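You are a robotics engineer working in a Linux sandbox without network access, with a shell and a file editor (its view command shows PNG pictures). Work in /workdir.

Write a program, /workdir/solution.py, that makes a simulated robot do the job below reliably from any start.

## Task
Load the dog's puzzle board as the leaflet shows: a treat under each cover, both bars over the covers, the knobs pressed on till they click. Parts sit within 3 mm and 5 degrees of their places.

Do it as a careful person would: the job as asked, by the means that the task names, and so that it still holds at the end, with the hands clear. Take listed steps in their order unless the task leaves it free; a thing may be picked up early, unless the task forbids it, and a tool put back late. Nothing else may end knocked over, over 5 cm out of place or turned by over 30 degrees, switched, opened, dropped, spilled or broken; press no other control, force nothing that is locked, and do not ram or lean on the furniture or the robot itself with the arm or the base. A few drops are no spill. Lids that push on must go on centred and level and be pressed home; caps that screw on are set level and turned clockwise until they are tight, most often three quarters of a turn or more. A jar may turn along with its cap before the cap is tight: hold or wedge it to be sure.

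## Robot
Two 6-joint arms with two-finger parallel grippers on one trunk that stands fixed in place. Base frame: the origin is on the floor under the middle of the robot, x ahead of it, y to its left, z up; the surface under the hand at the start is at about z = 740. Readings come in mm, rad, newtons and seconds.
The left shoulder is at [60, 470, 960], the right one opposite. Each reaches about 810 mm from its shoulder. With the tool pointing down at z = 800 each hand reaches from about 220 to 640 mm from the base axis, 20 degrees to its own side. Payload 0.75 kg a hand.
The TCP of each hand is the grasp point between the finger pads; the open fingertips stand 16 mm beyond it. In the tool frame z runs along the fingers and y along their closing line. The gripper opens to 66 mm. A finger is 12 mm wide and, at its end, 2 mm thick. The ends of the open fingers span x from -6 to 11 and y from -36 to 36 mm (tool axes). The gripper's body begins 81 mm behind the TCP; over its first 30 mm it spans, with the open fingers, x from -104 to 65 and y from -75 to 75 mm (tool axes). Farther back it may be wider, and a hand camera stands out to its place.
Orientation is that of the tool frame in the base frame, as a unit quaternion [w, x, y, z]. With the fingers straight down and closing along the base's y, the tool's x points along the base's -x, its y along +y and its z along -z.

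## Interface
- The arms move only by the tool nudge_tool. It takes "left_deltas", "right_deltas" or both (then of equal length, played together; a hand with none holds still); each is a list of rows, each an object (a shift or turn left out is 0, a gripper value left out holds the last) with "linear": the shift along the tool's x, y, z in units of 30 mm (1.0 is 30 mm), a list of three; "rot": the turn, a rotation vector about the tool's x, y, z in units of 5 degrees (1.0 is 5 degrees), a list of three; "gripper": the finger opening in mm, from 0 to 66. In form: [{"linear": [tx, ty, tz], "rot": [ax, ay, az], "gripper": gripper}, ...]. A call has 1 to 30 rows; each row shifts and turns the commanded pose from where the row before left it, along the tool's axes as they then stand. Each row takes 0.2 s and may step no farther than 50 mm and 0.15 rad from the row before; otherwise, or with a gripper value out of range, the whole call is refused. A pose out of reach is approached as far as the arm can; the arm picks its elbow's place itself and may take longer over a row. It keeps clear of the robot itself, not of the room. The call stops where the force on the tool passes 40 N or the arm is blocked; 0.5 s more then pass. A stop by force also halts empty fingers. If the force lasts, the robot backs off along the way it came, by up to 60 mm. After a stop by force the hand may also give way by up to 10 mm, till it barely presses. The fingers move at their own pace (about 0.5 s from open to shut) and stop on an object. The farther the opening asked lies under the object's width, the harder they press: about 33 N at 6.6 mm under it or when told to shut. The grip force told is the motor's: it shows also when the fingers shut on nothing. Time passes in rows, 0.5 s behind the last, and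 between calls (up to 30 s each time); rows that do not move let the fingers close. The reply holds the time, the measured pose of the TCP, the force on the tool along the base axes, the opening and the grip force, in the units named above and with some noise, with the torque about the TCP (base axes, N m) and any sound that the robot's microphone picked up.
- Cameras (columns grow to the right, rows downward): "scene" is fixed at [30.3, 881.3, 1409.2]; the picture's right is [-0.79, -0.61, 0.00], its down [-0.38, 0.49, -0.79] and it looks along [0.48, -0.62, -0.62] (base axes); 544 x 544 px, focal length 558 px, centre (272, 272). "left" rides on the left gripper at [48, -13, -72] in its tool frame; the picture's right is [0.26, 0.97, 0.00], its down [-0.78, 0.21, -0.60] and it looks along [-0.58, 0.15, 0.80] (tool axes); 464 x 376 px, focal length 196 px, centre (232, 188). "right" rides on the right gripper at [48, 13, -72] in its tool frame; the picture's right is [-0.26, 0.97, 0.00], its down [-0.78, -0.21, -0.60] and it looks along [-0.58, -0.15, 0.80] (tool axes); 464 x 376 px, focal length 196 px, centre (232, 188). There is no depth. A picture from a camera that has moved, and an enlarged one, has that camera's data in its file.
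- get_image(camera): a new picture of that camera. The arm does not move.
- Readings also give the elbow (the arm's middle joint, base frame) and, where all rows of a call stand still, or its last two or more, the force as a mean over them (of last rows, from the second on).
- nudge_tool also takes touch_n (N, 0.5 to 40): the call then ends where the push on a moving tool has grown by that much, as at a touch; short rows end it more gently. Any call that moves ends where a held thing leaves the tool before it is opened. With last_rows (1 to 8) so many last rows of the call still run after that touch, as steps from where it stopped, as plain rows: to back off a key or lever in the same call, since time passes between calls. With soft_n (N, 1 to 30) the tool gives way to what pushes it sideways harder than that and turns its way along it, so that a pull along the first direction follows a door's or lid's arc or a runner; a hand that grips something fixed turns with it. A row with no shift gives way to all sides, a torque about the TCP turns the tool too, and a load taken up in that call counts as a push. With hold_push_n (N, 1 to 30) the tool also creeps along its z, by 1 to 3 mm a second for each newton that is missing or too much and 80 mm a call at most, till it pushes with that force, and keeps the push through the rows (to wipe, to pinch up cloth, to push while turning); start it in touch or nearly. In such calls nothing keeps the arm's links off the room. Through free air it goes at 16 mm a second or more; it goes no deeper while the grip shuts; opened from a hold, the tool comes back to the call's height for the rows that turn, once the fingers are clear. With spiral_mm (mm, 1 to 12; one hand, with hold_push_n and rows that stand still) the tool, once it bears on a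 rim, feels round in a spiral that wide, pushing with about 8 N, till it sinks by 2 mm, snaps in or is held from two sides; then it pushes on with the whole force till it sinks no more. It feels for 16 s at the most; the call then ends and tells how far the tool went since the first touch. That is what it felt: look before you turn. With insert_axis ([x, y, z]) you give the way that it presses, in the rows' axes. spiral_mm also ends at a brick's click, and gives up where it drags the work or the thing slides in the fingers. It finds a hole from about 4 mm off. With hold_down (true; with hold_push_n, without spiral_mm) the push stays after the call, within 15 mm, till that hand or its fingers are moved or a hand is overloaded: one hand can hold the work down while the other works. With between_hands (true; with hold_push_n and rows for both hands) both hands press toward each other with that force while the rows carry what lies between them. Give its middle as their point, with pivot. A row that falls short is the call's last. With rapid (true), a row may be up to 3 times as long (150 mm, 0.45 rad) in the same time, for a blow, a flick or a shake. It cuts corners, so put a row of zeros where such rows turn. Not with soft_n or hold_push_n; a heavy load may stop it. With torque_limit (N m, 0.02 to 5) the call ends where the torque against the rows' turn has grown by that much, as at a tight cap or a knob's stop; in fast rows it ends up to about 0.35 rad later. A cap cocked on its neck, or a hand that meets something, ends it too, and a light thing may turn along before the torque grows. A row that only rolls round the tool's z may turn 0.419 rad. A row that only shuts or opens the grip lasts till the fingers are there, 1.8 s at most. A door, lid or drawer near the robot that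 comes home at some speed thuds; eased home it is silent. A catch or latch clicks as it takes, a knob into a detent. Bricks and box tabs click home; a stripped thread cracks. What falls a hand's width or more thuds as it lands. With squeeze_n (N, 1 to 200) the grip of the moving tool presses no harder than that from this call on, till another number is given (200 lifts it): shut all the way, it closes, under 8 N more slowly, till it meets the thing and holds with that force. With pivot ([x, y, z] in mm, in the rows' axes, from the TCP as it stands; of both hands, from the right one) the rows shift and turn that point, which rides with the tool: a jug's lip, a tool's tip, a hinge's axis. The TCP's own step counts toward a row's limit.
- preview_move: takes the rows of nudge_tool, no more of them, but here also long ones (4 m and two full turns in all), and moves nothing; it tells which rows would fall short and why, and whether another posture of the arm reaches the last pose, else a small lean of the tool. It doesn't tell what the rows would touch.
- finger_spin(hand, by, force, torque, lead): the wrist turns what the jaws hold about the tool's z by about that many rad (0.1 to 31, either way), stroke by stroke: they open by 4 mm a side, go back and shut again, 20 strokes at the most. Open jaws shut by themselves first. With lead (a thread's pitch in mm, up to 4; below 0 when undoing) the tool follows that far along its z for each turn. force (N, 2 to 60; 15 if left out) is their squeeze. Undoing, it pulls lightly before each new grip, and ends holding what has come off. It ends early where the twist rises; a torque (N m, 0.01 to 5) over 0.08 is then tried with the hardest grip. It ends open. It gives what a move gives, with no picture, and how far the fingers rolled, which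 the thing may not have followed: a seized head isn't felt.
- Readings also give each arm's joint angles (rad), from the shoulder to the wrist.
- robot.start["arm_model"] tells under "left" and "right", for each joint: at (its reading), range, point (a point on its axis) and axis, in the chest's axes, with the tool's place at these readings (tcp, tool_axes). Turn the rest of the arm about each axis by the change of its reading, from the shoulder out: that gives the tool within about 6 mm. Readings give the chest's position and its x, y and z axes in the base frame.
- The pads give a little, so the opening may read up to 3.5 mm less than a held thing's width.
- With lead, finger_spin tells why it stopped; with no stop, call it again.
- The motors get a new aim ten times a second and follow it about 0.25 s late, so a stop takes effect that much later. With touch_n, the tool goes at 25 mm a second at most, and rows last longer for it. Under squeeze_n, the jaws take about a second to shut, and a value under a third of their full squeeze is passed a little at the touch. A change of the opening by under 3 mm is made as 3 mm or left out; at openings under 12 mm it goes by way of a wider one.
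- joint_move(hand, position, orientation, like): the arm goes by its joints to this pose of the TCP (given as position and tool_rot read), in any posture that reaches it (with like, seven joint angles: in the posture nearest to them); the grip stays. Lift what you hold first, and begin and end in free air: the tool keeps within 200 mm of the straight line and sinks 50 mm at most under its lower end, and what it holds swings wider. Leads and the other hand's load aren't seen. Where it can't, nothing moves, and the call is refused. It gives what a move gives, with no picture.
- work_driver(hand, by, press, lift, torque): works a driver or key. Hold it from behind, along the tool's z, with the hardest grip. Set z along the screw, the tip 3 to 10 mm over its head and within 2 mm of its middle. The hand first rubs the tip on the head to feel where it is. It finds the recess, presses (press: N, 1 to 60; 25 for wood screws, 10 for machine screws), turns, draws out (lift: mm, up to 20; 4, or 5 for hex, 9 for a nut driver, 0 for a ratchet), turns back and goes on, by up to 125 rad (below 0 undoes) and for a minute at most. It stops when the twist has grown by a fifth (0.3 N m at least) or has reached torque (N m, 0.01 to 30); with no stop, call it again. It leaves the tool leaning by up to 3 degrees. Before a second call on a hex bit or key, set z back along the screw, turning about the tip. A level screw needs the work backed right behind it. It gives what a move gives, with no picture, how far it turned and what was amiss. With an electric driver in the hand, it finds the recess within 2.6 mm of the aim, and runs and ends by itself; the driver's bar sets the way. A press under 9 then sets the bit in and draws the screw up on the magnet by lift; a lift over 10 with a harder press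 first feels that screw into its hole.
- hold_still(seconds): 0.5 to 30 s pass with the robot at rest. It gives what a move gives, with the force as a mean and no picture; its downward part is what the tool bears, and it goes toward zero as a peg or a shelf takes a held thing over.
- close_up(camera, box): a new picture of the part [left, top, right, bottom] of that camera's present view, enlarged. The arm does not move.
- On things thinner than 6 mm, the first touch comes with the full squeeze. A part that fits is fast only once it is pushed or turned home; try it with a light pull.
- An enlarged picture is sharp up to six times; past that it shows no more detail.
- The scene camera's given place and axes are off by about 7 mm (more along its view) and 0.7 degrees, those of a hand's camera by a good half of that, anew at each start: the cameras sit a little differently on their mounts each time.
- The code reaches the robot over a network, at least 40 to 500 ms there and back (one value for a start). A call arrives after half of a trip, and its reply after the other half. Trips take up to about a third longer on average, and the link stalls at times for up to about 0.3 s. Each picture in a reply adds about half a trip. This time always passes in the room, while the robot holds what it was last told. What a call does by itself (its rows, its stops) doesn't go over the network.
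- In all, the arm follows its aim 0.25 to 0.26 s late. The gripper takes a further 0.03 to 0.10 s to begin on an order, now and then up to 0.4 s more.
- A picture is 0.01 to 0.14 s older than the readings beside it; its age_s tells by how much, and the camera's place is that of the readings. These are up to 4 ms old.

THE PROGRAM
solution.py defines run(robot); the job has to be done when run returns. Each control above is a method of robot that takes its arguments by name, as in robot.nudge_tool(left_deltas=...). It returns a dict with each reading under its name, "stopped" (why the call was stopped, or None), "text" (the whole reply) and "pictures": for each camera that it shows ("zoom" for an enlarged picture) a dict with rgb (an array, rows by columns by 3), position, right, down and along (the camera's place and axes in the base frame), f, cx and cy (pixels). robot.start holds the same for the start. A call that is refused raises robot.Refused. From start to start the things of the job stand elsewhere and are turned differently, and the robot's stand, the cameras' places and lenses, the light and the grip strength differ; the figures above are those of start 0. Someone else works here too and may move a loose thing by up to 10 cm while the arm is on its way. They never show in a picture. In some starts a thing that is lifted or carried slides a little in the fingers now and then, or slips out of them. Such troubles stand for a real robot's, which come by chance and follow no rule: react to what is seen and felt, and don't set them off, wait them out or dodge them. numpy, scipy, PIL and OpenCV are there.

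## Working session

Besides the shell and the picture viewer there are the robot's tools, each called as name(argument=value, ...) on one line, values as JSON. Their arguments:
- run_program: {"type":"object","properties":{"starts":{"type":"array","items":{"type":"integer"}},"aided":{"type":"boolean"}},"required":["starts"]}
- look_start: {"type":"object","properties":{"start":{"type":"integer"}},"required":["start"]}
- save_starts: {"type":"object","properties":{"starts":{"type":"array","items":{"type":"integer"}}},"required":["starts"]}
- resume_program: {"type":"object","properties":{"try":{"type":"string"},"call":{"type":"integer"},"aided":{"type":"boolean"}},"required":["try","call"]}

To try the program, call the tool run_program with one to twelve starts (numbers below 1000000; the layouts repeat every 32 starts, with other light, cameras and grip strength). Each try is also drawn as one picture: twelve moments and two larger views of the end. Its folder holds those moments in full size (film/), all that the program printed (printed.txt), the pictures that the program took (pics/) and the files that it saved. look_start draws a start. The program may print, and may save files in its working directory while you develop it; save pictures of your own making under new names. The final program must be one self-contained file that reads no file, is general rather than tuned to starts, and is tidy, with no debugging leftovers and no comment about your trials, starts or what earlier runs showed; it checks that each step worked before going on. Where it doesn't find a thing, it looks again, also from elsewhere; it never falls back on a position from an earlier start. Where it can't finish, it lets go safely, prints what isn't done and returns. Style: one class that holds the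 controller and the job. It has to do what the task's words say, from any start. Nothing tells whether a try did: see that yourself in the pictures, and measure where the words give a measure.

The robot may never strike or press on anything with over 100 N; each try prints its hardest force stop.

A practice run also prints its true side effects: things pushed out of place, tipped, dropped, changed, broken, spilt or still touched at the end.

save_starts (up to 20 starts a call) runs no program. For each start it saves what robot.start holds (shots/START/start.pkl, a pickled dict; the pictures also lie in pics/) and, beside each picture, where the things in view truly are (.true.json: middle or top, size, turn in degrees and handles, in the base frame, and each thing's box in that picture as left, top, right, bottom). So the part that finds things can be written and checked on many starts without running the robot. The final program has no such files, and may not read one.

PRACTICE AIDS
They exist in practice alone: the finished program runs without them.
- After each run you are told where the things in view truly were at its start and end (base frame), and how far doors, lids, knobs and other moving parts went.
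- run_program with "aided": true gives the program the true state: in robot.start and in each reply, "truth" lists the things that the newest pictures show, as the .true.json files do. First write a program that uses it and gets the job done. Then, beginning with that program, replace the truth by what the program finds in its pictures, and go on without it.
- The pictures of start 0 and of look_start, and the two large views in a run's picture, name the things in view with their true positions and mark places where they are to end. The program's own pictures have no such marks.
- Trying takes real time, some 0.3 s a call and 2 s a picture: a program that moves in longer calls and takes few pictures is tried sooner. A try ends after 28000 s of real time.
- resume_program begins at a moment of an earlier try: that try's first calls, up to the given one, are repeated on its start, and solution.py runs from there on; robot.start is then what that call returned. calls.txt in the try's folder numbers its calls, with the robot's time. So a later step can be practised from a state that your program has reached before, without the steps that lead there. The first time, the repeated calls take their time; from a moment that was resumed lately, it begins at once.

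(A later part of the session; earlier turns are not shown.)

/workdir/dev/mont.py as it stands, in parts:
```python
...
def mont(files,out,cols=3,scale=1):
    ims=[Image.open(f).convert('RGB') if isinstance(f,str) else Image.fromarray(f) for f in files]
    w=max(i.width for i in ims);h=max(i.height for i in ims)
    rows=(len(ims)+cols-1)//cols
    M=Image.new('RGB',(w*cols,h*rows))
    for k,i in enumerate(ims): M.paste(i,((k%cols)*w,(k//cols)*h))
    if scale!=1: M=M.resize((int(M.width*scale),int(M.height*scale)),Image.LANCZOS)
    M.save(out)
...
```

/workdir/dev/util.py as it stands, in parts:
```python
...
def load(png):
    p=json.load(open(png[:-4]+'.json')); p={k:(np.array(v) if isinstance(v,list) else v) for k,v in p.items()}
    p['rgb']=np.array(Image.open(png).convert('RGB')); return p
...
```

```bash
cd /workdir; ls; ls dev runs shots | head -100; cat dev/util.py; cat dev/lib1.py
```

```text
dev
pics
runs
shots
solution.py
start0
tmp
dev:
calib2.py
calib3.py
calib_board.py
colstat.py
kin.py
lib0.py
lib1.py
mont.py
util.py

runs:
002_start0
003_start0
004_start0
005_start3
006_start1
007_start0
007_start1
007_start4
007_start5
007_start7
007_start8
008_start4
008_start5
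009_start5

shots:
0
1
10
11
12
13
14
15
2
3
4
5
6
7
8
9
import json, numpy as np, cv2, pickle, glob
from PIL import Image
def load(png):
    p=json.load(open(png[:-4]+'.json')); p={k:(np.array(v) if isinstance(v,list) else v) for k,v in p.items()}
    p['rgb']=np.array(Image.open(png).convert('RGB')); return p
def camR(p):
    R=np.array([p['right'],p['down'],p['along']]).T
    u,s,vt=np.linalg.svd(R); return u@vt
def proj(p,P):
    d=(np.asarray(P,float)-p['position'])@camR(p)
    return np.stack([p['cx']+p['f']*d[...,0]/d[...,2],p['cy']+p['f']*d[...,1]/d[...,2]],-1)
def rect(p,c,yaw,z,w,h,s):
    X,Y=np.meshgrid((np.arange(int(w*s))+.5)/s-w/2,h/2-(np.arange(int(h*s))+.5)/s)
    a=np.radians(yaw); P=np.stack([c[0]+X*np.cos(a)-Y*np.sin(a),c[1]+X*np.sin(a)+Y*np.cos(a),X*0+z],-1)
    uv=(proj(p,P)-.5).astype(np.float32)
    return cv2.remap(p['rgb'],uv[...,0],uv[...,1],cv2.INTER_CUBIC)
import numpy as np, pickle, time
from types import SimpleNamespace as Record
from scipy.spatial.transform import Rotation

def turn(axis, angle):
    angle = np.asarray(angle, float)
    i, j = (axis + 1) % 3, (axis + 2) % 3
    T = np.tile(np.eye(4), angle.shape + (1, 1))
    T[..., i, i] = T[..., j, j] = np.cos(angle)
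    T[..., j, i] = np.sin(angle)
    T[..., i, j] = -np.sin(angle)
    return T
def shift(x, y, z):
    x, y, z = np.broadcast_arrays(x, y, z)
    T = np.tile(np.eye(4), x.shape + (1, 1))
    T[..., :3, 3] = np.stack([x, y, z], -1)
    return T
inv=np.linalg.inv
def rotvec(T): return Rotation.from_matrix(T[:3,:3]).as_rotvec()
def tool_at(p,yaw,lean): return shift(*p)@turn(2,yaw)@turn(1,np.pi-np.asarray(lean))
def forward(arm,q):
    return (shift(*arm.shoulder)@turn(2,q[...,0])@turn(1,q[...,1])@shift(59.5,0,300)@turn(1,q[...,2])@shift(0,0,300)
            @turn(2,q[...,3])@turn(1,q[...,4])@turn(2,q[...,5])@shift(0,0,199.8))
def inverse(arm,T):
    w=T[...,:3,3]-199.8*T[...,:3,2]-arm.shoulder
    up,fo,off=np.hypot(59.5,300),300.,np.arctan2(59.5,300)
    d=np.linalg.norm(w,axis=-1)
    bend=np.arccos(np.clip((d*d-up*up-fo*fo)/(2*up*fo),-1,1))
    q1=np.arctan2(w[...,1],w[...,0])
    q2=np.arctan2(np.hypot(w[...,0],w[...,1]),w[...,2])-np.arctan2(fo*np.sin(bend),up+fo*np.cos(bend))-off
    q3=bend+off
    W=turn(1,-q2-q3)@turn(2,-q1)@T
    return np.stack([q1,q2,q3,np.arctan2(W[...,1,2],W[...,0,2]),np.arccos(np.clip(W[...,2,2],-1,1)),np.arctan2(W[...,2,1],-W[...,2,0])],-1)
def ok(q): return (q[...,2]>.5)&(abs(q[...,3])<1.6)&(q[...,4]>.25)&(q[...,4]<2.1)&(abs(q[...,5])<2.9)&(q[...,1]<1.18)
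class Dev:
    def __init__(s,robot):
        s.r=robot; s.last=robot.start; s.log=[]
        s.arms={h:Record(hand=h,sign=sg,shoulder=np.array(robot.start['arm_model'][h]['point'][1])+robot.start['chest position'],aim=None,
                lag=np.array([[-.004,-.04,-.017,-.004,-.006,-.005],[.004,-.004,.005,.004,.007,.005]])) for h,sg in(('left',-1),('right',1))}
    def joints(s,a):
        q=np.array(s.last[a.hand+'_joint angles'])[[0,1,3,4,5,6]]*[a.sign,1,1,a.sign,1,a.sign]
        T=forward(a,q); T[:3,3]=s.last[a.hand+'_position']; return inverse(a,T)
    def rec(s,tag,a,r,**kw):
        s.last=r; s.log.append(dict(tag=tag,hand=a.hand,aim=inverse(a,a.aim),q=s.joints(a),r={k:v for k,v in r.items() if k not in('pictures','text')},**kw))
    def jm(s,a,T):
        x,y,z,w=Rotation.from_matrix(T[:3,:3]).as_quat(); q=inverse(a,T)*[a.sign,1,1,a.sign,1,a.sign]
        try: r=s.r.joint_move(hand=a.hand,position=T[:3,3].tolist(),orientation=[w,x,y,z],like=np.insert(q,2,0).tolist())
        except s.r.Refused as e: print('refused',T[:3,3],e); return False
        a.aim=T; s.rec('jm',a,r); return True
    def send(s,a,poses,**kw):
        rows=[]
        for T in poses:
            D=inv(a.aim)@T; rows.append({'linear':(D[:3,3]/30).tolist(),'rot':(np.degrees(rotvec(D))/5).tolist()}); a.aim=T
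        r=s.r.nudge_tool(**{a.hand+'_deltas':rows},**kw); s.rec('send',a,r); return r
    def grip(s,a,g,**kw):
        r=s.r.nudge_tool(**{a.hand+'_deltas':[{'gripper':g}]},**kw); s.rec('grip',a,r); return r
    def glide(s,a,T,rest=1):
        q0=s.joints(a); q1=inverse(a,T); dq=q1-q0; eps=np.array([.0006,.0008,.001,.002,.002,.002])
        lag=np.where(dq>eps,a.lag[1],np.where(dq<-eps,a.lag[0],a.lag.mean(0)))
        n=int(max(1,np.ceil(np.linalg.norm(T[:3,3]-forward(a,q0)[:3,3])/12),np.ceil(abs(dq).max()/.08)))
        s.send(a,[forward(a,q0+dq*k/n+lag) for k in list(range(1,n+1))+[n]*rest])
        q=s.joints(a); s.log[-1].update(tag='glide',goal=q1,q0=q0)
        for j in range(6):
            if abs(dq[j])>eps[j]:
                k=int(dq[j]>0); a.lag[k,j]+=.6*np.clip(q1[j]-q[j],-.01,.01)
        E=inv(forward(a,q))@T; return E[:3,3],np.degrees(rotvec(E))
    def pic(s,cam,box=None,tag=''):
        if box is None: p=s.r.get_image(camera=cam)['pictures'][cam]
        else: p=s.r.close_up(camera=cam,box=[int(v) for v in box])['pictures']['zoom']
        s.log.append(dict(tag='pic',name=tag,cam=cam,box=box,pic=p,r={k:v for k,v in s.last.items() if k not in('pictures','text')})); return p
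    def save(s): pickle.dump(s.log,open('log.pkl','wb'))
```

```bash
cd /workdir; cat dev/calib_board.py; cat dev/mont.py; cat dev/calib3.py
```

```text
import sys; sys.path.insert(0,'dev')
from util import *; from kin import rv,lg
from scipy.optimize import least_squares
from scipy import ndimage as ndi
from mont import mont
np.set_printoptions(precision=2,suppress=True,linewidth=200)
def ngon(n,R,a0): 
    a=np.radians(a0+360/n*np.arange(n)); return np.c_[np.cos(a),np.sin(a)]*R
def samp(V,k,lo=.15):
    W=np.roll(V,-1,0); t=np.linspace(lo,1-lo,k) if k>1 else np.array([.5])
    P=(V[:,None]*(1-t[:,None])+W[:,None]*t[:,None]).reshape(-1,2); D=np.repeat(W-V,k,0); return P,D/np.linalg.norm(D,axis=1)[:,None]
names='x0 dx y0 rr sq tri trc pen oa ob hex xt yt'.split()
g0=np.array([-106,76,46,28,25.5,19.3,34,25.7,33,23,27.5,-46,46.])
def model(g):
    x0,dx,y0,rr,sq,tri,trc,pen,oa,ob,hx,xt,yt=g
    L=[]
    P,D=samp(np.array([[150,-95],[150,95],[-150,95],[-150,-95.]]),40,.06); L.append((P,-D))
    def add(V,c,k,lo=.15):
        P,D=samp(V,k,lo); L.append((P+c,D))
    add(ngon(32,rr/np.cos(np.pi/32),0),[x0,-y0],1)
    add(ngon(4,sq*2**.5,45),[x0+dx,-y0],8)
    add(ngon(3,tri*2,90),[x0+2*dx,-y0],10,.22)
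    P,D=samp(ngon(3,trc*2,-90),2,.48); L.append((P+[x0+2*dx,-y0],D))
    add(ngon(5,pen/np.cos(np.pi/5),90),[xt,yt],6)
    add(ngon(32,1/np.cos(np.pi/32),0)*[oa,ob],[xt+dx,yt],1)
    add(ngon(6,hx/np.cos(np.pi/6),0),[xt+2*dx,yt],6)
    P=np.vstack([l[0] for l in L]); D=np.vstack([l[1] for l in L])
    return np.c_[P,P[:,0]*0],np.c_[D,D[:,0]*0]   # wood lies to the right of D
groups=[]
for run,pose in (('004_start0',(469,145,-33)),('006_start1',(465,49,-27))):
    L=pickle.load(open(f'runs/{run}/log.pkl','rb')); cur=None
    for l in L:
        if l['tag']!='pic': cur=None; continue
        if l['name'] in('board','boardz') and l['cam']!='scene':
            if cur is None: cur=dict(pics=[],T=(rv([0,0,np.radians(pose[2])]),np.array([pose[0],pose[1],776.])),cam=l['cam'],run=run); groups.append(cur)
            cur['pics'].append(l['pic'])
groups.append(dict(pics=[load('runs/002_start0/pics/006_zoom.png')],T=(rv([0,0,np.radians(-33)]),np.array([469,145,776.])),cam='scene',run='2'))
def world(T,x,P): return P@(rv(x[:3])@T[0]).T+T[1]+x[3:]
def measure(p,T,x,g,span,fine):
    P,D=model(g); u=proj(p,world(T,x,P)); t=proj(p,world(T,x,P+D*.1))-u; t/=np.linalg.norm(t,axis=1)[:,None]
    w=proj(p,world(T,x,P+np.cross([0,0,1],D)*.1))-u
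    n=np.c_[-t[:,1],t[:,0]]; sc=(n*w).sum(1)*10; n*=np.sign(sc)[:,None]; sc=abs(sc)
    s=np.linspace(-span,span,61); pts=u[:,None]+n[:,None]*(s[None,:,None]*sc[:,None,None])
    I=p['rgb'].astype(np.float32); H,W=I.shape[:2]
    ok=(pts.min(1)>1).all(1)&(pts[...,0].max(1)<W-1)&(pts[...,1].max(1)<H-1)&((world(T,x,P)-p['position'])@p['along']>20)
    C=cv2.remap(cv2.GaussianBlur(I,(0,0),.7),(pts[...,0]-.5).astype(np.float32),(pts[...,1]-.5).astype(np.float32),cv2.INTER_CUBIC)
    G=-np.gradient(C[...,0],axis=1)
    wood=(C[...,0]>1.4*C[...,2])&(C[...,0]>130)
    G=G*np.roll(wood,6,1); G[:,:6]=0
    if fine:
        pk=(G>=np.roll(G,1,1))&(G>=np.roll(G,-1,1))&(G>0.3*G.max(1,keepdims=True))&(G>1); k=pk.argmax(1)
    else: k=G.argmax(1)
    ok&=G[np.arange(len(k)),k]>1.5
    fing=((C.max(2)-C.min(2)<14)&(C.max(2)<85)).any(1)
    if fine: ok&=~fing
    return np.where(ok)[0],(u+n*(s[k]*sc)[:,None])[ok],n[ok],sc[ok]
g=g0.copy()
for G in groups:
    best=None
    for tr in range(12):
        x=np.r_[np.random.randn(3)*.02,np.random.randn(3)*6]*(tr>0); p=G['pics'][0]
        for span in (14,10,8,6,4,3,3):
            i,u,n,sc=measure(p,G['T'],x,g,span,False); P=model(g)[0][i]
            f=lambda x:np.r_[((proj(p,world(G['T'],x,P))-u)*n).sum(1)/sc,x[:3]*20,x[3:]/20]
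            r=least_squares(f,x,loss='cauchy',f_scale=span/5); x=r.x
        sc=(abs(r.fun)<.8).sum()
        if best is None or sc>best[0]: best=(sc,x,len(i))
    G['x']=best[1]; print(G['cam'],best[0],best[2],np.degrees(G['x'][:3]),G['x'][3:])
for it in range(4):
    M=[(k,p)+measure(p,G['T'],G['x'],g,2.5,True) for k,G in enumerate(groups) for p in G['pics'] if p['f']>300]
    def f(z):
        P=model(z[:len(g)])[0]; X=z[len(g):].reshape(-1,6)
        return np.concatenate([((proj(p,world(groups[k]['T'],X[k],P[i]))-u)*n).sum(1)/sc for k,p,i,u,n,sc in M])
    r=least_squares(f,np.r_[g,np.concatenate([G['x'] for G in groups])],loss='cauchy',f_scale=.2)
    g=r.x[:len(g)]
    for G,x in zip(groups,r.x[len(g):].reshape(-1,6)): G['x']=x
    print(dict(zip(names,g.round(2).tolist())),np.median(abs(r.fun)))
for G in groups: print(G['cam'],G['run'],np.degrees(G['x'][:3]),G['x'][3:])
pickle.dump(groups,open('tmp/groups.pkl','wb'))
import sys
from PIL import Image
def mont(files,out,cols=3,scale=1):
    ims=[Image.open(f).convert('RGB') if isinstance(f,str) else Image.fromarray(f) for f in files]
    w=max(i.width for i in ims);h=max(i.height for i in ims)
    rows=(len(ims)+cols-1)//cols
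    M=Image.new('RGB',(w*cols,h*rows))
    for k,i in enumerate(ims): M.paste(i,((k%cols)*w,(k//cols)*h))
    if scale!=1: M=M.resize((int(M.width*scale),int(M.height*scale)),Image.LANCZOS)
    M.save(out)
if __name__=='__main__': mont(sys.argv[3:],sys.argv[1],int(sys.argv[2]))
import sys; sys.path.insert(0,'dev')
from util import *; from kin import rv,lg,q2R
from scipy.optimize import least_squares
from mont import mont
np.set_printoptions(precision=2,suppress=True,linewidth=200)
# finger shape from the start pictures; each camera has its own mount error
data=[]
mounts={'left':[],'right':[]}
for s in range(16):
    d=pickle.load(open(f'shots/{s}/start.pkl','rb'))
    for h in ('left','right'):
        p=dict(d['pictures'][h]); Rt=q2R(d[h+'_tool_rot']); 
        mounts[h].append(np.r_[Rt.T@(p['position']-d[h+'_position']),(Rt.T@camR(p)).T.ravel()])
        data.append([h,p,d[h+'_finger_gap']])
M={h:np.mean(v,0) for h,v in mounts.items()}
np.set_printoptions(precision=4); print(M, np.std(mounts['left'],0)); np.set_printoptions(precision=2)
for D in data:
    h,p,g=D; m=M[h]; p.update(position=m[:3],right=m[3:6],down=m[6:9],along=m[9:12])
names='a b t c d w c2'.split()
g0=np.array([-3,7,2,-26,15,16,15.])
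def edges(g,side,gap):
    a,b,t,c,d,w,c2=g; y=gap/2
    V=np.array([[d,y+w,-25],[b,y+t,16],[b,y,16],[a,y,16],[c,y,-25]])*[1,side,1]
    out=[]
    for i,(lo,hi,n) in zip((0,2,3),((.15,.95,14),(.2,.8,4),(.05,.8,14))):
        tt=np.linspace(lo,hi,n)[:,None]; out.append((V[i]*(1-tt)+V[i+1]*tt,np.tile(V[i+1]-V[i],(n,1))*side))
    return np.vstack([o[0] for o in out]),np.vstack([o[1] for o in out])
def model(g,gap):
    A=[edges(g,s,gap) for s in (-1,1)]; return np.vstack([a[0] for a in A]),np.vstack([a[1] for a in A])
def w(x,P): return (P-[48,0,-72])@rv(x[:3]).T+[48,0,-72]+x[3:]
def measure(p,x,g,gap,span):
    P,D=model(g,gap); u=proj(p,w(x,P)); t=proj(p,w(x,P+D*.01))-u; t/=np.linalg.norm(t,axis=1)[:,None]; n=np.c_[-t[:,1],t[:,0]]
    s=np.linspace(-span,span,81); pts=(u[:,None]+n[:,None]*s[None,:,None]-.5).astype(np.float32)
    C=cv2.remap(cv2.GaussianBlur(p['rgb'].astype(np.float32),(0,0),.6),pts[...,0],pts[...,1],cv2.INTER_CUBIC)
    G=np.gradient(np.minimum(C[...,1],115),axis=1); k=G.argmax(1); ok=G.max(1)>(6*span/40)
    return np.where(ok)[0],(u+n*s[k][:,None])[ok],n[ok]
g=g0.copy(); X=np.zeros((len(data),6))
for span in (22,16,10,6,4,3,3):
    Ms=[measure(p,x,g,gap,span) for (h,p,gap),x in zip(data,X)]
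    def res(g,x,k):
        i,u,n=Ms[k]; return np.r_[((proj(data[k][1],w(x,model(g,data[k][2])[0][i]))-u)*n).sum(1)]
    from scipy.sparse import lil_matrix
    def f(z):
        Y=z[7:].reshape(-1,6); return np.concatenate([np.r_[np.arcsinh(res(z[:7],Y[k],k)/(span/6))*span/6,Y[k,:3]/.004*.3,Y[k,3:]/2.3*.3] for k in range(len(data))])
    r=least_squares(f,np.r_[g,X.ravel()],max_nfev=8); g=r.x[:7]; X=r.x[7:].reshape(-1,6)
    print(span,dict(zip(names,g.round(2).tolist())),np.median(abs(r.fun)))
print(X[:,3:].std(0),X[:,3:].mean(0),np.degrees(X[:,:3]).std(0)); print(X[:8,3:])
out=[]
for k in range(8):
    h,p,gap=data[k]; im=cv2.resize(p['rgb'][90:290,60:400],None,fx=1.5,fy=1.5,interpolation=cv2.INTER_CUBIC)
    for v in (proj(p,w(X[k],model(g,gap)[0]))-[60,90])*1.5: cv2.circle(im,(int(v[0]),int(v[1])),1,(255,255,0),-1)
    out.append(im)
mont(out[:6],'tmp/a.png',3)
```

View /workdir/start0/pics/000_scene.png

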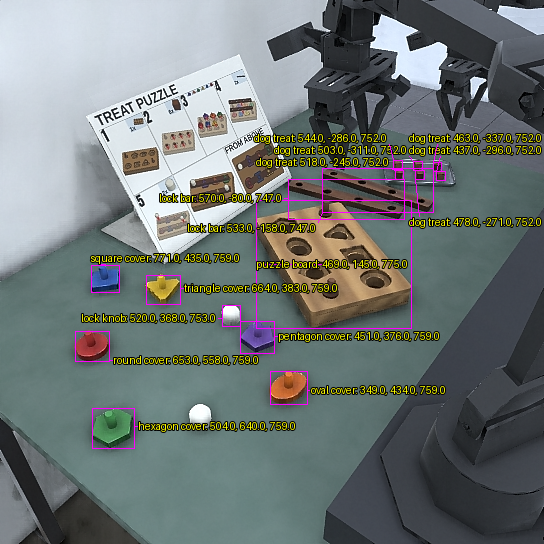

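```bash
cd /workdir; python -c "
import pickle,sys; sys.path.insert(0,'dev')
from mont import mont
L=pickle.load(open('runs/006_start1/log.pkl','rb'))
P=[l for l in L if l['tag']=='pic']
for i,l in enumerate(P): print(i,l['name'],l['cam'],l.get('box'),l['pic']['rgb'].shape,round(l['pic']['f']),[round(v) for v in l['pic']['position']])
print([l['tag'] for l in L if l['tag'] not in('pic',)])
mont([l['pic']['rgb'] for l in P][:20],'tmp/a.png',4,0.8)
"; cat shots/1/pics/*scene.true.json | head -c 3000; ls shots/1/pics
```

```text
0 board scene [np.float64(197.69193773076762), np.float64(183.51265583627827), np.float64(384.3578071219925), np.float64(370.17852522750314)] (544, 544, 3) 1509 [270, 656, 1619]
1 round scene [np.float64(133.3565925204742), np.float64(333.8582870724347), np.float64(198.4597398095673), np.float64(398.9614343615277)] (544, 544, 3) 4341 [270, 656, 1619]
2 square scene [np.float64(61.4374139281003), np.float64(323.35626239399625), np.float64(125.61176492961208), np.float64(387.53061339550806)] (544, 544, 3) 4409 [270, 656, 1619]
3 triangle scene [np.float64(209.22044216221494), np.float64(337.9001350948148), np.float64(274.6808036385714), np.float64(403.3604965711712)] (544, 544, 3) 4275 [270, 656, 1619]
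4 hexagon scene [np.float64(295.94284781231175), np.float64(422.4913164615092), np.float64(368.8869435412535), np.float64(495.43541219045096)] (544, 544, 3) 3865 [270, 656, 1619]
5 oval scene [np.float64(135.8515586049138), np.float64(444.2387672950404), np.float64(210.7205694103173), np.float64(519.1077781004439)] (544, 544, 3) 3762 [270, 656, 1619]
6 pentagon scene [np.float64(148.74371134898723), np.float64(384.8293192928085), np.float64(218.35642525830286), np.float64(454.44203320212415)] (544, 544, 3) 4031 [270, 656, 1619]
7 knob scene [np.float64(56.161466785820295), np.float64(364.721486711035), np.float64(123.83200736008993), np.float64(432.3920272853047)] (544, 544, 3) 4150 [270, 656, 1619]
8 round left None (376, 464, 3) 196 [543, 305, 926]
9 round left [np.float64(180.05746038802397), np.float64(82.96340566928), np.float64(299.56107544593465), np.float64(202.4670207271907)] (376, 464, 3) 613 [543, 305, 926]
10 round left None (376, 464, 3) 196 [389, 338, 876]
11 round left [np.float64(196.2614650594763), np.float64(103.27014442840385), np.float64(281.99738488517994), np.float64(189.00606425410746)] (376, 464, 3) 855 [388, 338, 876]
12 square left None (376, 464, 3) 196 [625, 336, 892]
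13 square left [np.float64(182.21995891636288), np.float64(86.9754069971129), np.float64(300.5416693095348), np.float64(205.29711739028488)] (376, 464, 3) 618 [625, 336, 892]
14 square left None (376, 464, 3) 196 [523, 347, 867]
15 square left [np.float64(192.6754940623293), np.float64(114.04044518060653), np.float64(278.42549466979324), np.float64(199.79044578807043)] (376, 464, 3) 866 [523, 347, 867]
16 triangle left None (376, 464, 3) 196 [407, 275, 914]
17 triangle left [np.float64(175.4203438923887), np.float64(93.2585719395718), np.float64(300.0394226698586), np.float64(217.8776507170417)] (376, 464, 3) 593 [407, 275, 914]
18 triangle left None (376, 464, 3) 196 [263, 332, 881]
19 triangle left [np.float64(198.54195650066586), np.float64(98.77616897806044), np.float64(284.06511493403514), np.float64(184.2993274114297)] (376, 464, 3) 855 [262, 332, 881]
20 hexagon left None (376, 464, 3) 196 [205, 368, 927]
21 hexagon left [np.float64(182.54620942748292), np.float64(87.47129610959581), np.float64(300.2103282444664), np.float64(205.13541492657924)] (376, 464, 3) 623 [205, 368, 927]
22 oval left None (376, 464, 3) 196 [438, 459, 929]
23 oval left [np.float64(182.25459397898547), np.float64(83.01907054692262), np.float64(299.59260244550575), np.float64(200.35707901344287)] (376, 464, 3) 629 [439, 459, 929]
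24 oval left None (376, 464, 3) 196 [283, 442, 882]
25 oval left [np.float64(199.0163825255803), np.float64(98.1382667857837), np.float64(284.1653598122775), np.float64(183.28724407248092)] (376, 464, 3) 866 [283, 442, 882]
26 pentagon left None (376, 464, 3) 196 [466, 376, 928]
27 pentagon left [np.float64(182.01916283175052), np.float64(83.3771656362756), np.float64(300.15208643420596), np.float64(201.51008923873104)] (376, 464, 3) 623 [466, 376, 928]
28 pentagon left None (376, 464, 3) 196 [310, 391, 881]
29 pentagon left [np.float64(198.22858769235222), np.float64(101.13622345833635), np.float64(283.3721697441943), np.float64(186.2798055101784)] (376, 464, 3) 866 [310, 391, 881]
30 knob left None (376, 464, 3) 196 [584, 398, 891]
31 knob left [np.float64(182.75088961653708), np.float64(87.26979194391666), np.float64(300.23346083396746), np.float64(204.752363161347)] (376, 464, 3) 629 [584, 398, 891]
32 knob left None (376, 464, 3) 196 [482, 399, 869]
33 knob left [np.float64(193.56919709791723), np.float64(110.33005050730625), np.float64(279.03503754053395), np.float64(195.795890949923)] (376, 464, 3) 866 [482, 399, 868]
34 bar right None (376, 464, 3) 196 [325, -155, 933]
35 bar right [np.float64(136.78147943064153), np.float64(48.36153499986641), np.float64(320.9179831987594), np.float64(232.4980387679842)] (376, 464, 3) 400 [325, -155, 932]
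36 bar right None (376, 464, 3) 196 [483, -150, 929]
37 bar right [np.float64(129.55837353104914), np.float64(47.853063824619994), np.float64(316.18583214887644), np.float64(234.4805224424473)] (376, 464, 3) 393 [483, -150, 929]
38 bar2 right None (376, 464, 3) 196 [393, -240, 920]
39 bar2 right [np.float64(127.60254467702566), np.float64(52.18200198984121), np.float64(322.07082579956904), np.float64(246.65028311238459)] (376, 464, 3) 379 [393, -240, 920]
40 bar2 right None (376, 464, 3) 196 [552, -240, 929]
41 bar2 right [np.float64(128.90012840935708), np.float64(47.53047323514919), np.float64(315.92353091646675), np.float64(234.5538757422588)] (376, 464, 3) 393 [552, -240, 929]
42 treats right None (376, 464, 3) 196 [396, -363, 914]
43 treats right [np.float64(123.14522812891703), np.float64(46.02165070539745), np.float64(325.14939666551476), np.float64(248.02581924199518)] (376, 464, 3) 364 [396, -363, 914]
44 treats right None (376, 464, 3) 196 [251, -333, 894]
45 treats right [np.float64(187.95732228142853), np.float64(99.8231247243437), np.float64(266.6028825747841), np.float64(178.46868501769927)] (376, 464, 3) 931 [250, -333, 894]
46 boardz right None (376, 464, 3) 196 [215, -67, 919]
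47 boardz right [np.float64(174.17992025981812), np.float64(88.62993374300525), np.float64(279.1011534386026), np.float64(193.55116692178967)] (376, 464, 3) 701 [215, -67, 919]
48 boardz right None (376, 464, 3) 196 [281, -101, 919]
49 boardz right [np.float64(171.66514578569547), np.float64(90.74084480688848), np.float64(276.0193113922698), np.float64(195.0950104134628)] (376, 464, 3) 701 [282, -101, 919]
50 boardz right None (376, 464, 3) 196 [417, -170, 918]
51 boardz right [np.float64(169.9903098123803), np.float64(90.94062735564168), np.float64(274.83790984773486), np.float64(195.78822739099624)] (376, 464, 3) 701 [417, -169, 918]
['jm', 'jm', 'jm', 'jm', 'jm', 'jm', 'jm', 'jm', 'jm', 'jm', 'jm', 'jm', 'jm', 'jm', 'jm', 'jm', 'jm', 'jm', 'jm', 'jm', 'jm', 'jm', 'jm', 'jm', 'jm']
{"time_s": 0.0, "things": [{"name": "puzzle board", "centre": [465.0, 49.0, 775.0], "size": [300.0, 190.0, 70.0], "yaw": -27.0, "tilt": 0, "foot_top_z": [740.0, 810.0], "box": [214, 209, 380, 354]}, {"name": "dog treat", "centre": [412.0, -367.0, 752.0], "size": [17.0, 17.0, 17.0], "yaw": -84.0, "tilt": 0, "foot_top_z": [744.0, 761.0], "box": [369, 156, 375, 165]}, {"name": "dog treat", "centre": [411.0, -415.0, 752.0], "size": [17.0, 17.0, 17.0], "yaw": -103.0, "tilt": 0, "foot_top_z": [744.0, 761.0]}, {"name": "dog treat", "centre": [460.0, -368.0, 752.0], "size": [17.0, 17.0, 17.0], "yaw": -87.0, "tilt": 0, "foot_top_z": [744.0, 761.0], "box": [350, 150, 358, 160]}, {"name": "dog treat", "centre": [459.0, -416.0, 752.0], "size": [17.0, 17.0, 17.0], "yaw": -76.0, "tilt": 0, "foot_top_z": [744.0, 761.0], "box": [356, 139, 364, 148]}, {"name": "dog treat", "centre": [508.0, -369.0, 752.0], "size": [17.0, 17.0, 17.0], "yaw": -96.0, "tilt": 0, "foot_top_z": [744.0, 761.0], "box": [332, 145, 341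, 155]}, {"name": "dog treat", "centre": [507.0, -417.0, 752.0], "size": [17.0, 17.0, 17.0], "yaw": -81.0, "tilt": 0, "foot_top_z": [744.0, 761.0], "box": [339, 134, 346, 143]}, {"name": "round cover", "centre": [614.0, 312.0, 759.0], "size": [52.0, 52.0, 38.0], "yaw": -66.0, "tilt": 0, "foot_top_z": [740.0, 778.0], "box": [155, 346, 184, 374]}, {"name": "square cover", "centre": [751.0, 341.0, 759.0], "size": [47.0, 47.0, 38.0], "yaw": -109.0, "tilt": 0, "foot_top_z": [740.0, 778.0], "box": [80, 332, 115, 364]}, {"name": "triangle cover", "centre": [480.0, 269.0, 759.0], "size": [61.0, 53.0, 38.0], "yaw": -99.0, "tilt": 0, "foot_top_z": [740.0, 778.0], "box": [231, 355, 264, 385]}, {"name": "hexagon cover", "centre": [278.0, 362.0, 759.0], "size": [59.0, 51.0, 38.0], "yaw": -116.0, "tilt": 0, "foot_top_z": [740.0, 778.0], "box": [315, 436, 350, 473]}, {"name": "oval cover", "centre": [505.0, 489.0, 759.0], "size": [62.0, 42.0, 38.0], "yaw": -9.0, "tilt": 0, "foot_top_z": [740.0, 778.0], "box": [157, 457, 192, 490]}, {"name": "pentagon cover", "centre": [537.0, 391.0, 759.0], "size": [56.0, 53.0, 38.0], "yaw": 86.0, "tilt": 0, "foot_top_z": [740.0, 778.0], "box": [167, 397, 199, 429]}, {"name": "lock bar", "centre": [478.0, -154.0, 747.0], "size": [270.0, 32.0, 14.0], "yaw": -7.0, "tilt": 0, "foot_top_z": [740.0, 754.0], "box": [267, 186, 302, 209]}, {"name": "lock bar", "centre": [546.0, -244.0, 747.0], "size": [270.0, 32.0, 14.0], "yaw": 4.0, "tilt": 0, "foot_top_z": [740.0, 754.0], "box": [252, 161, 361, 191]}, {"name": "lock knob", "centre": [710.0, 416.0, 753.0], "size": [30.0, 30.0, 26.0], "yaw": 1.0, "tilt": 0, "foot_top_z": [740.0, 766.0], "box": [83, 379, 103, 399]}]}000_left.json
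000_left.png
000_left.true.json
000_right.json
000_right.png
000_right.true.json
000_scene.json
000_scene.png
000_scene.true.json
```

View /workdir/tmp/a.png

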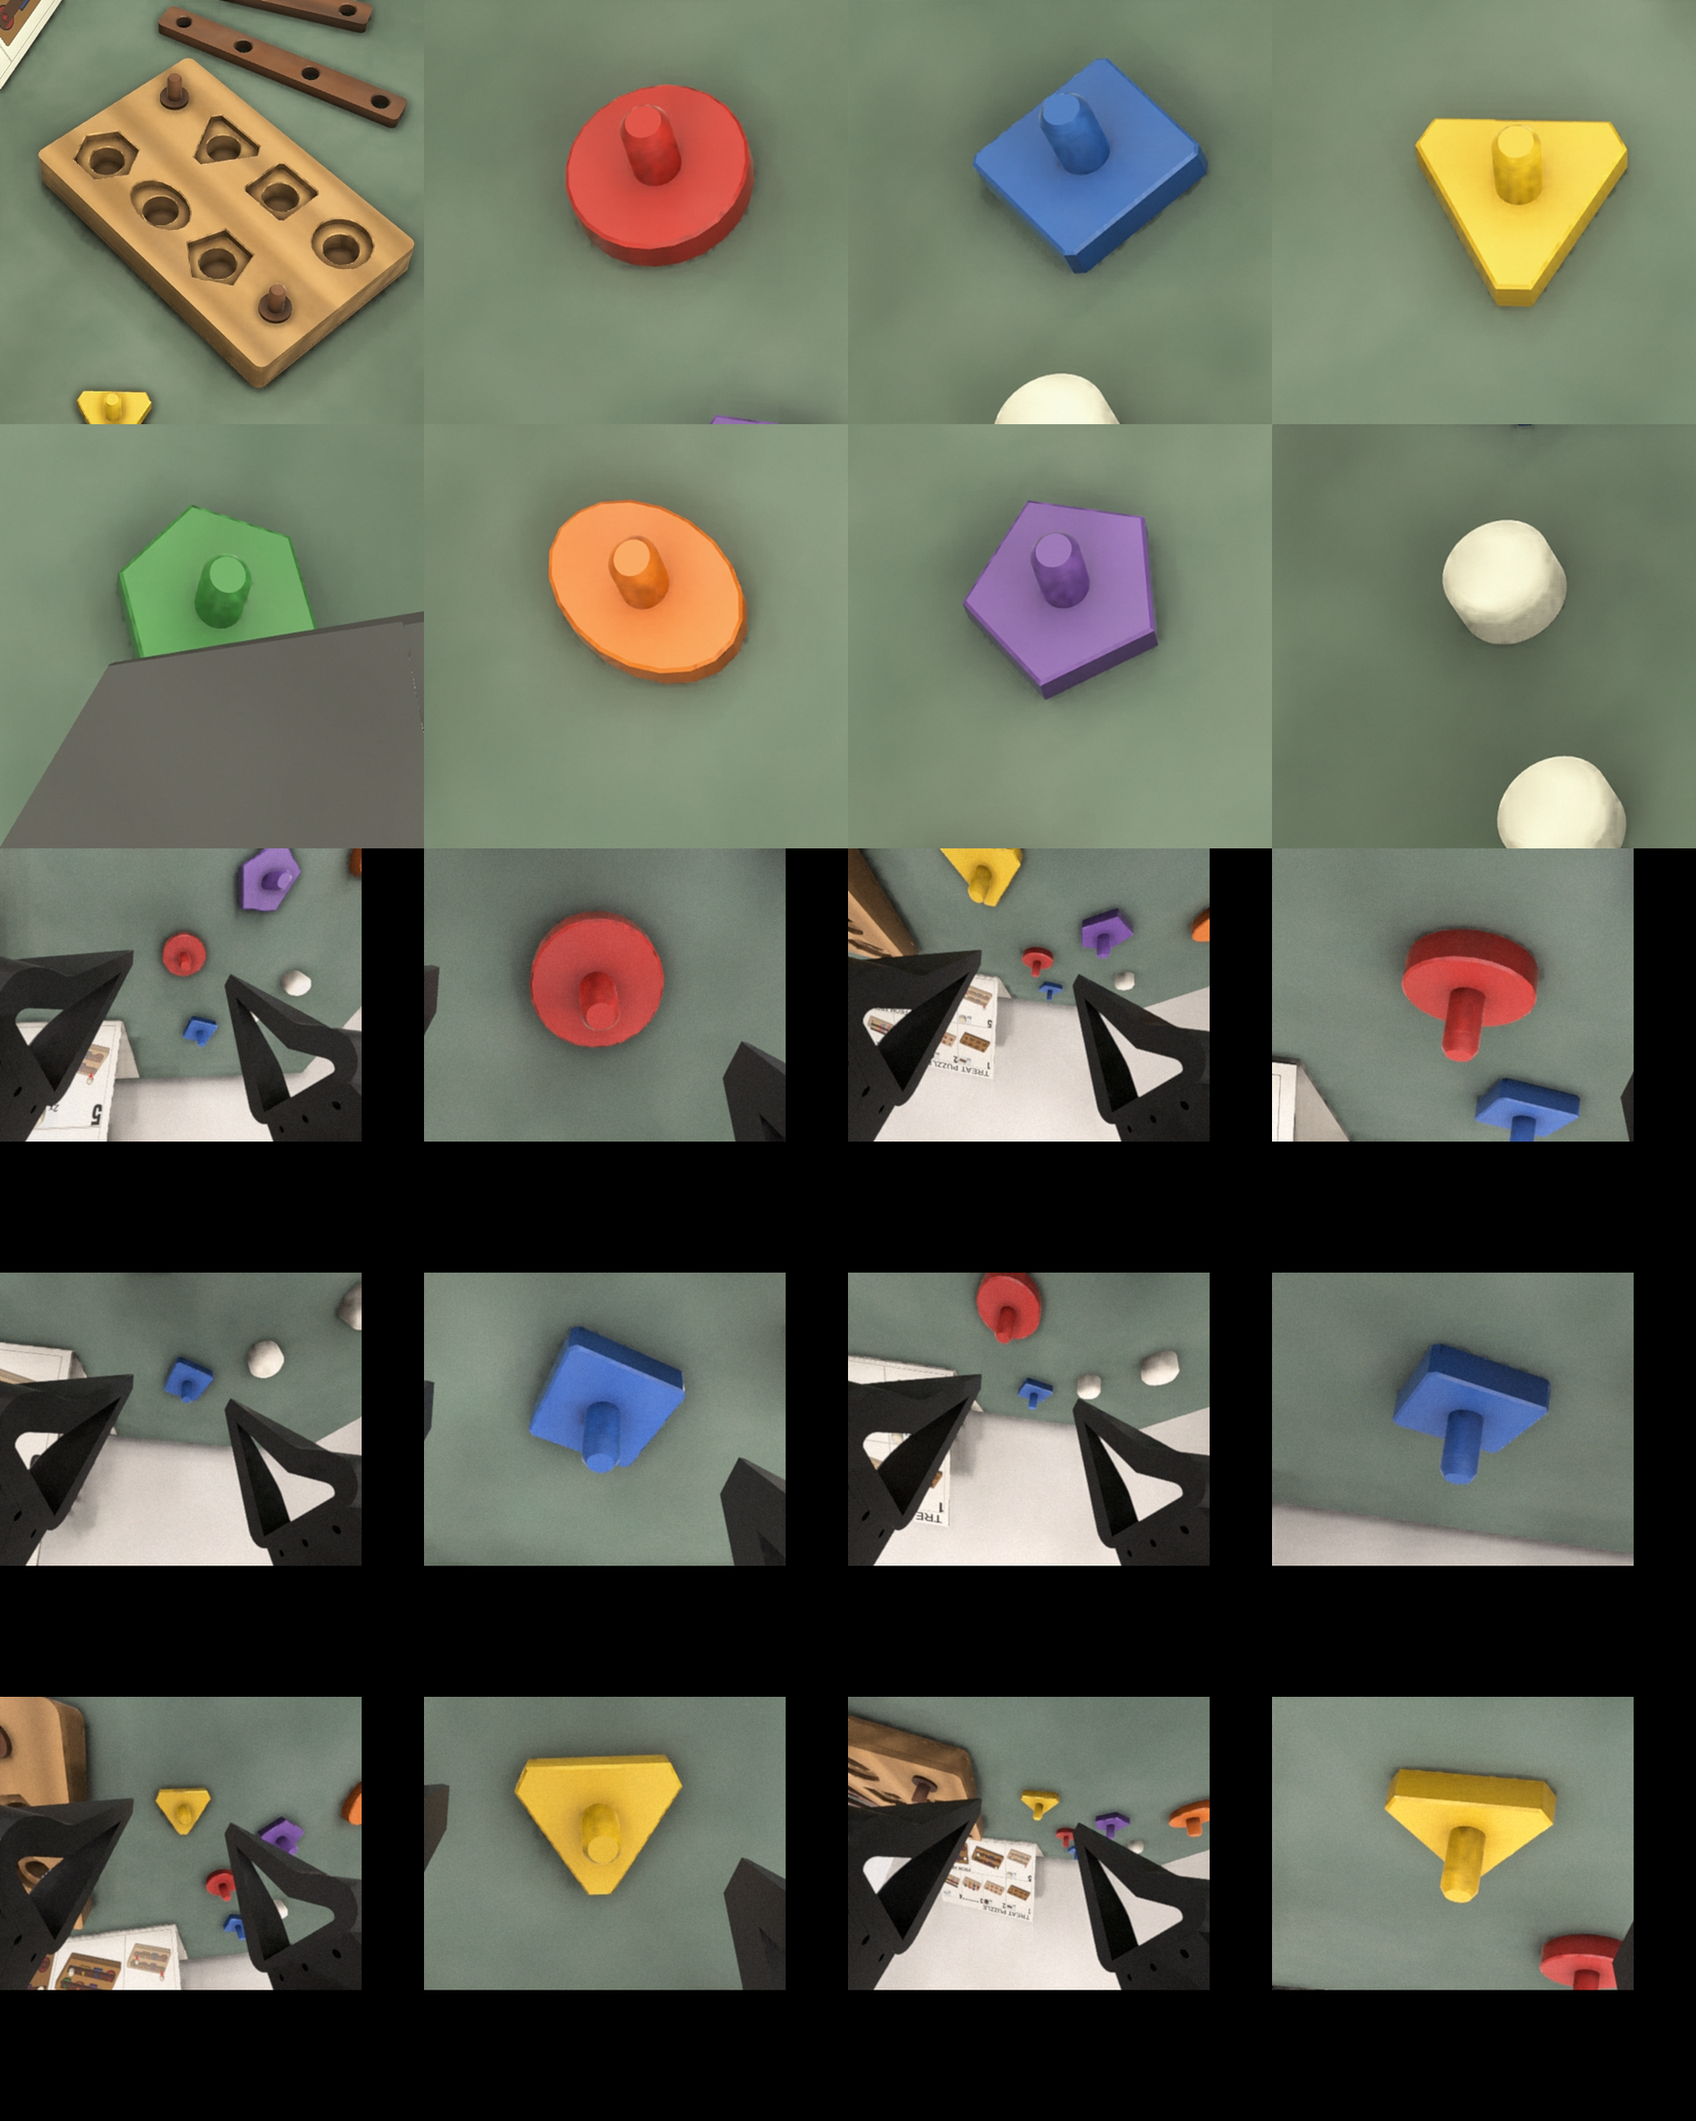

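```bash
cd /workdir; python -c "
import pickle,sys; sys.path.insert(0,'dev')
from mont import mont
L=pickle.load(open('runs/006_start1/log.pkl','rb'))
P=[l for l in L if l['tag']=='pic']
mont([P[i]['pic']['rgb'] for i in (31,33,34,35,36,37,39,41,43,45,47,51)],'tmp/a.png',4,1)
"
```

```text
(no output)
```

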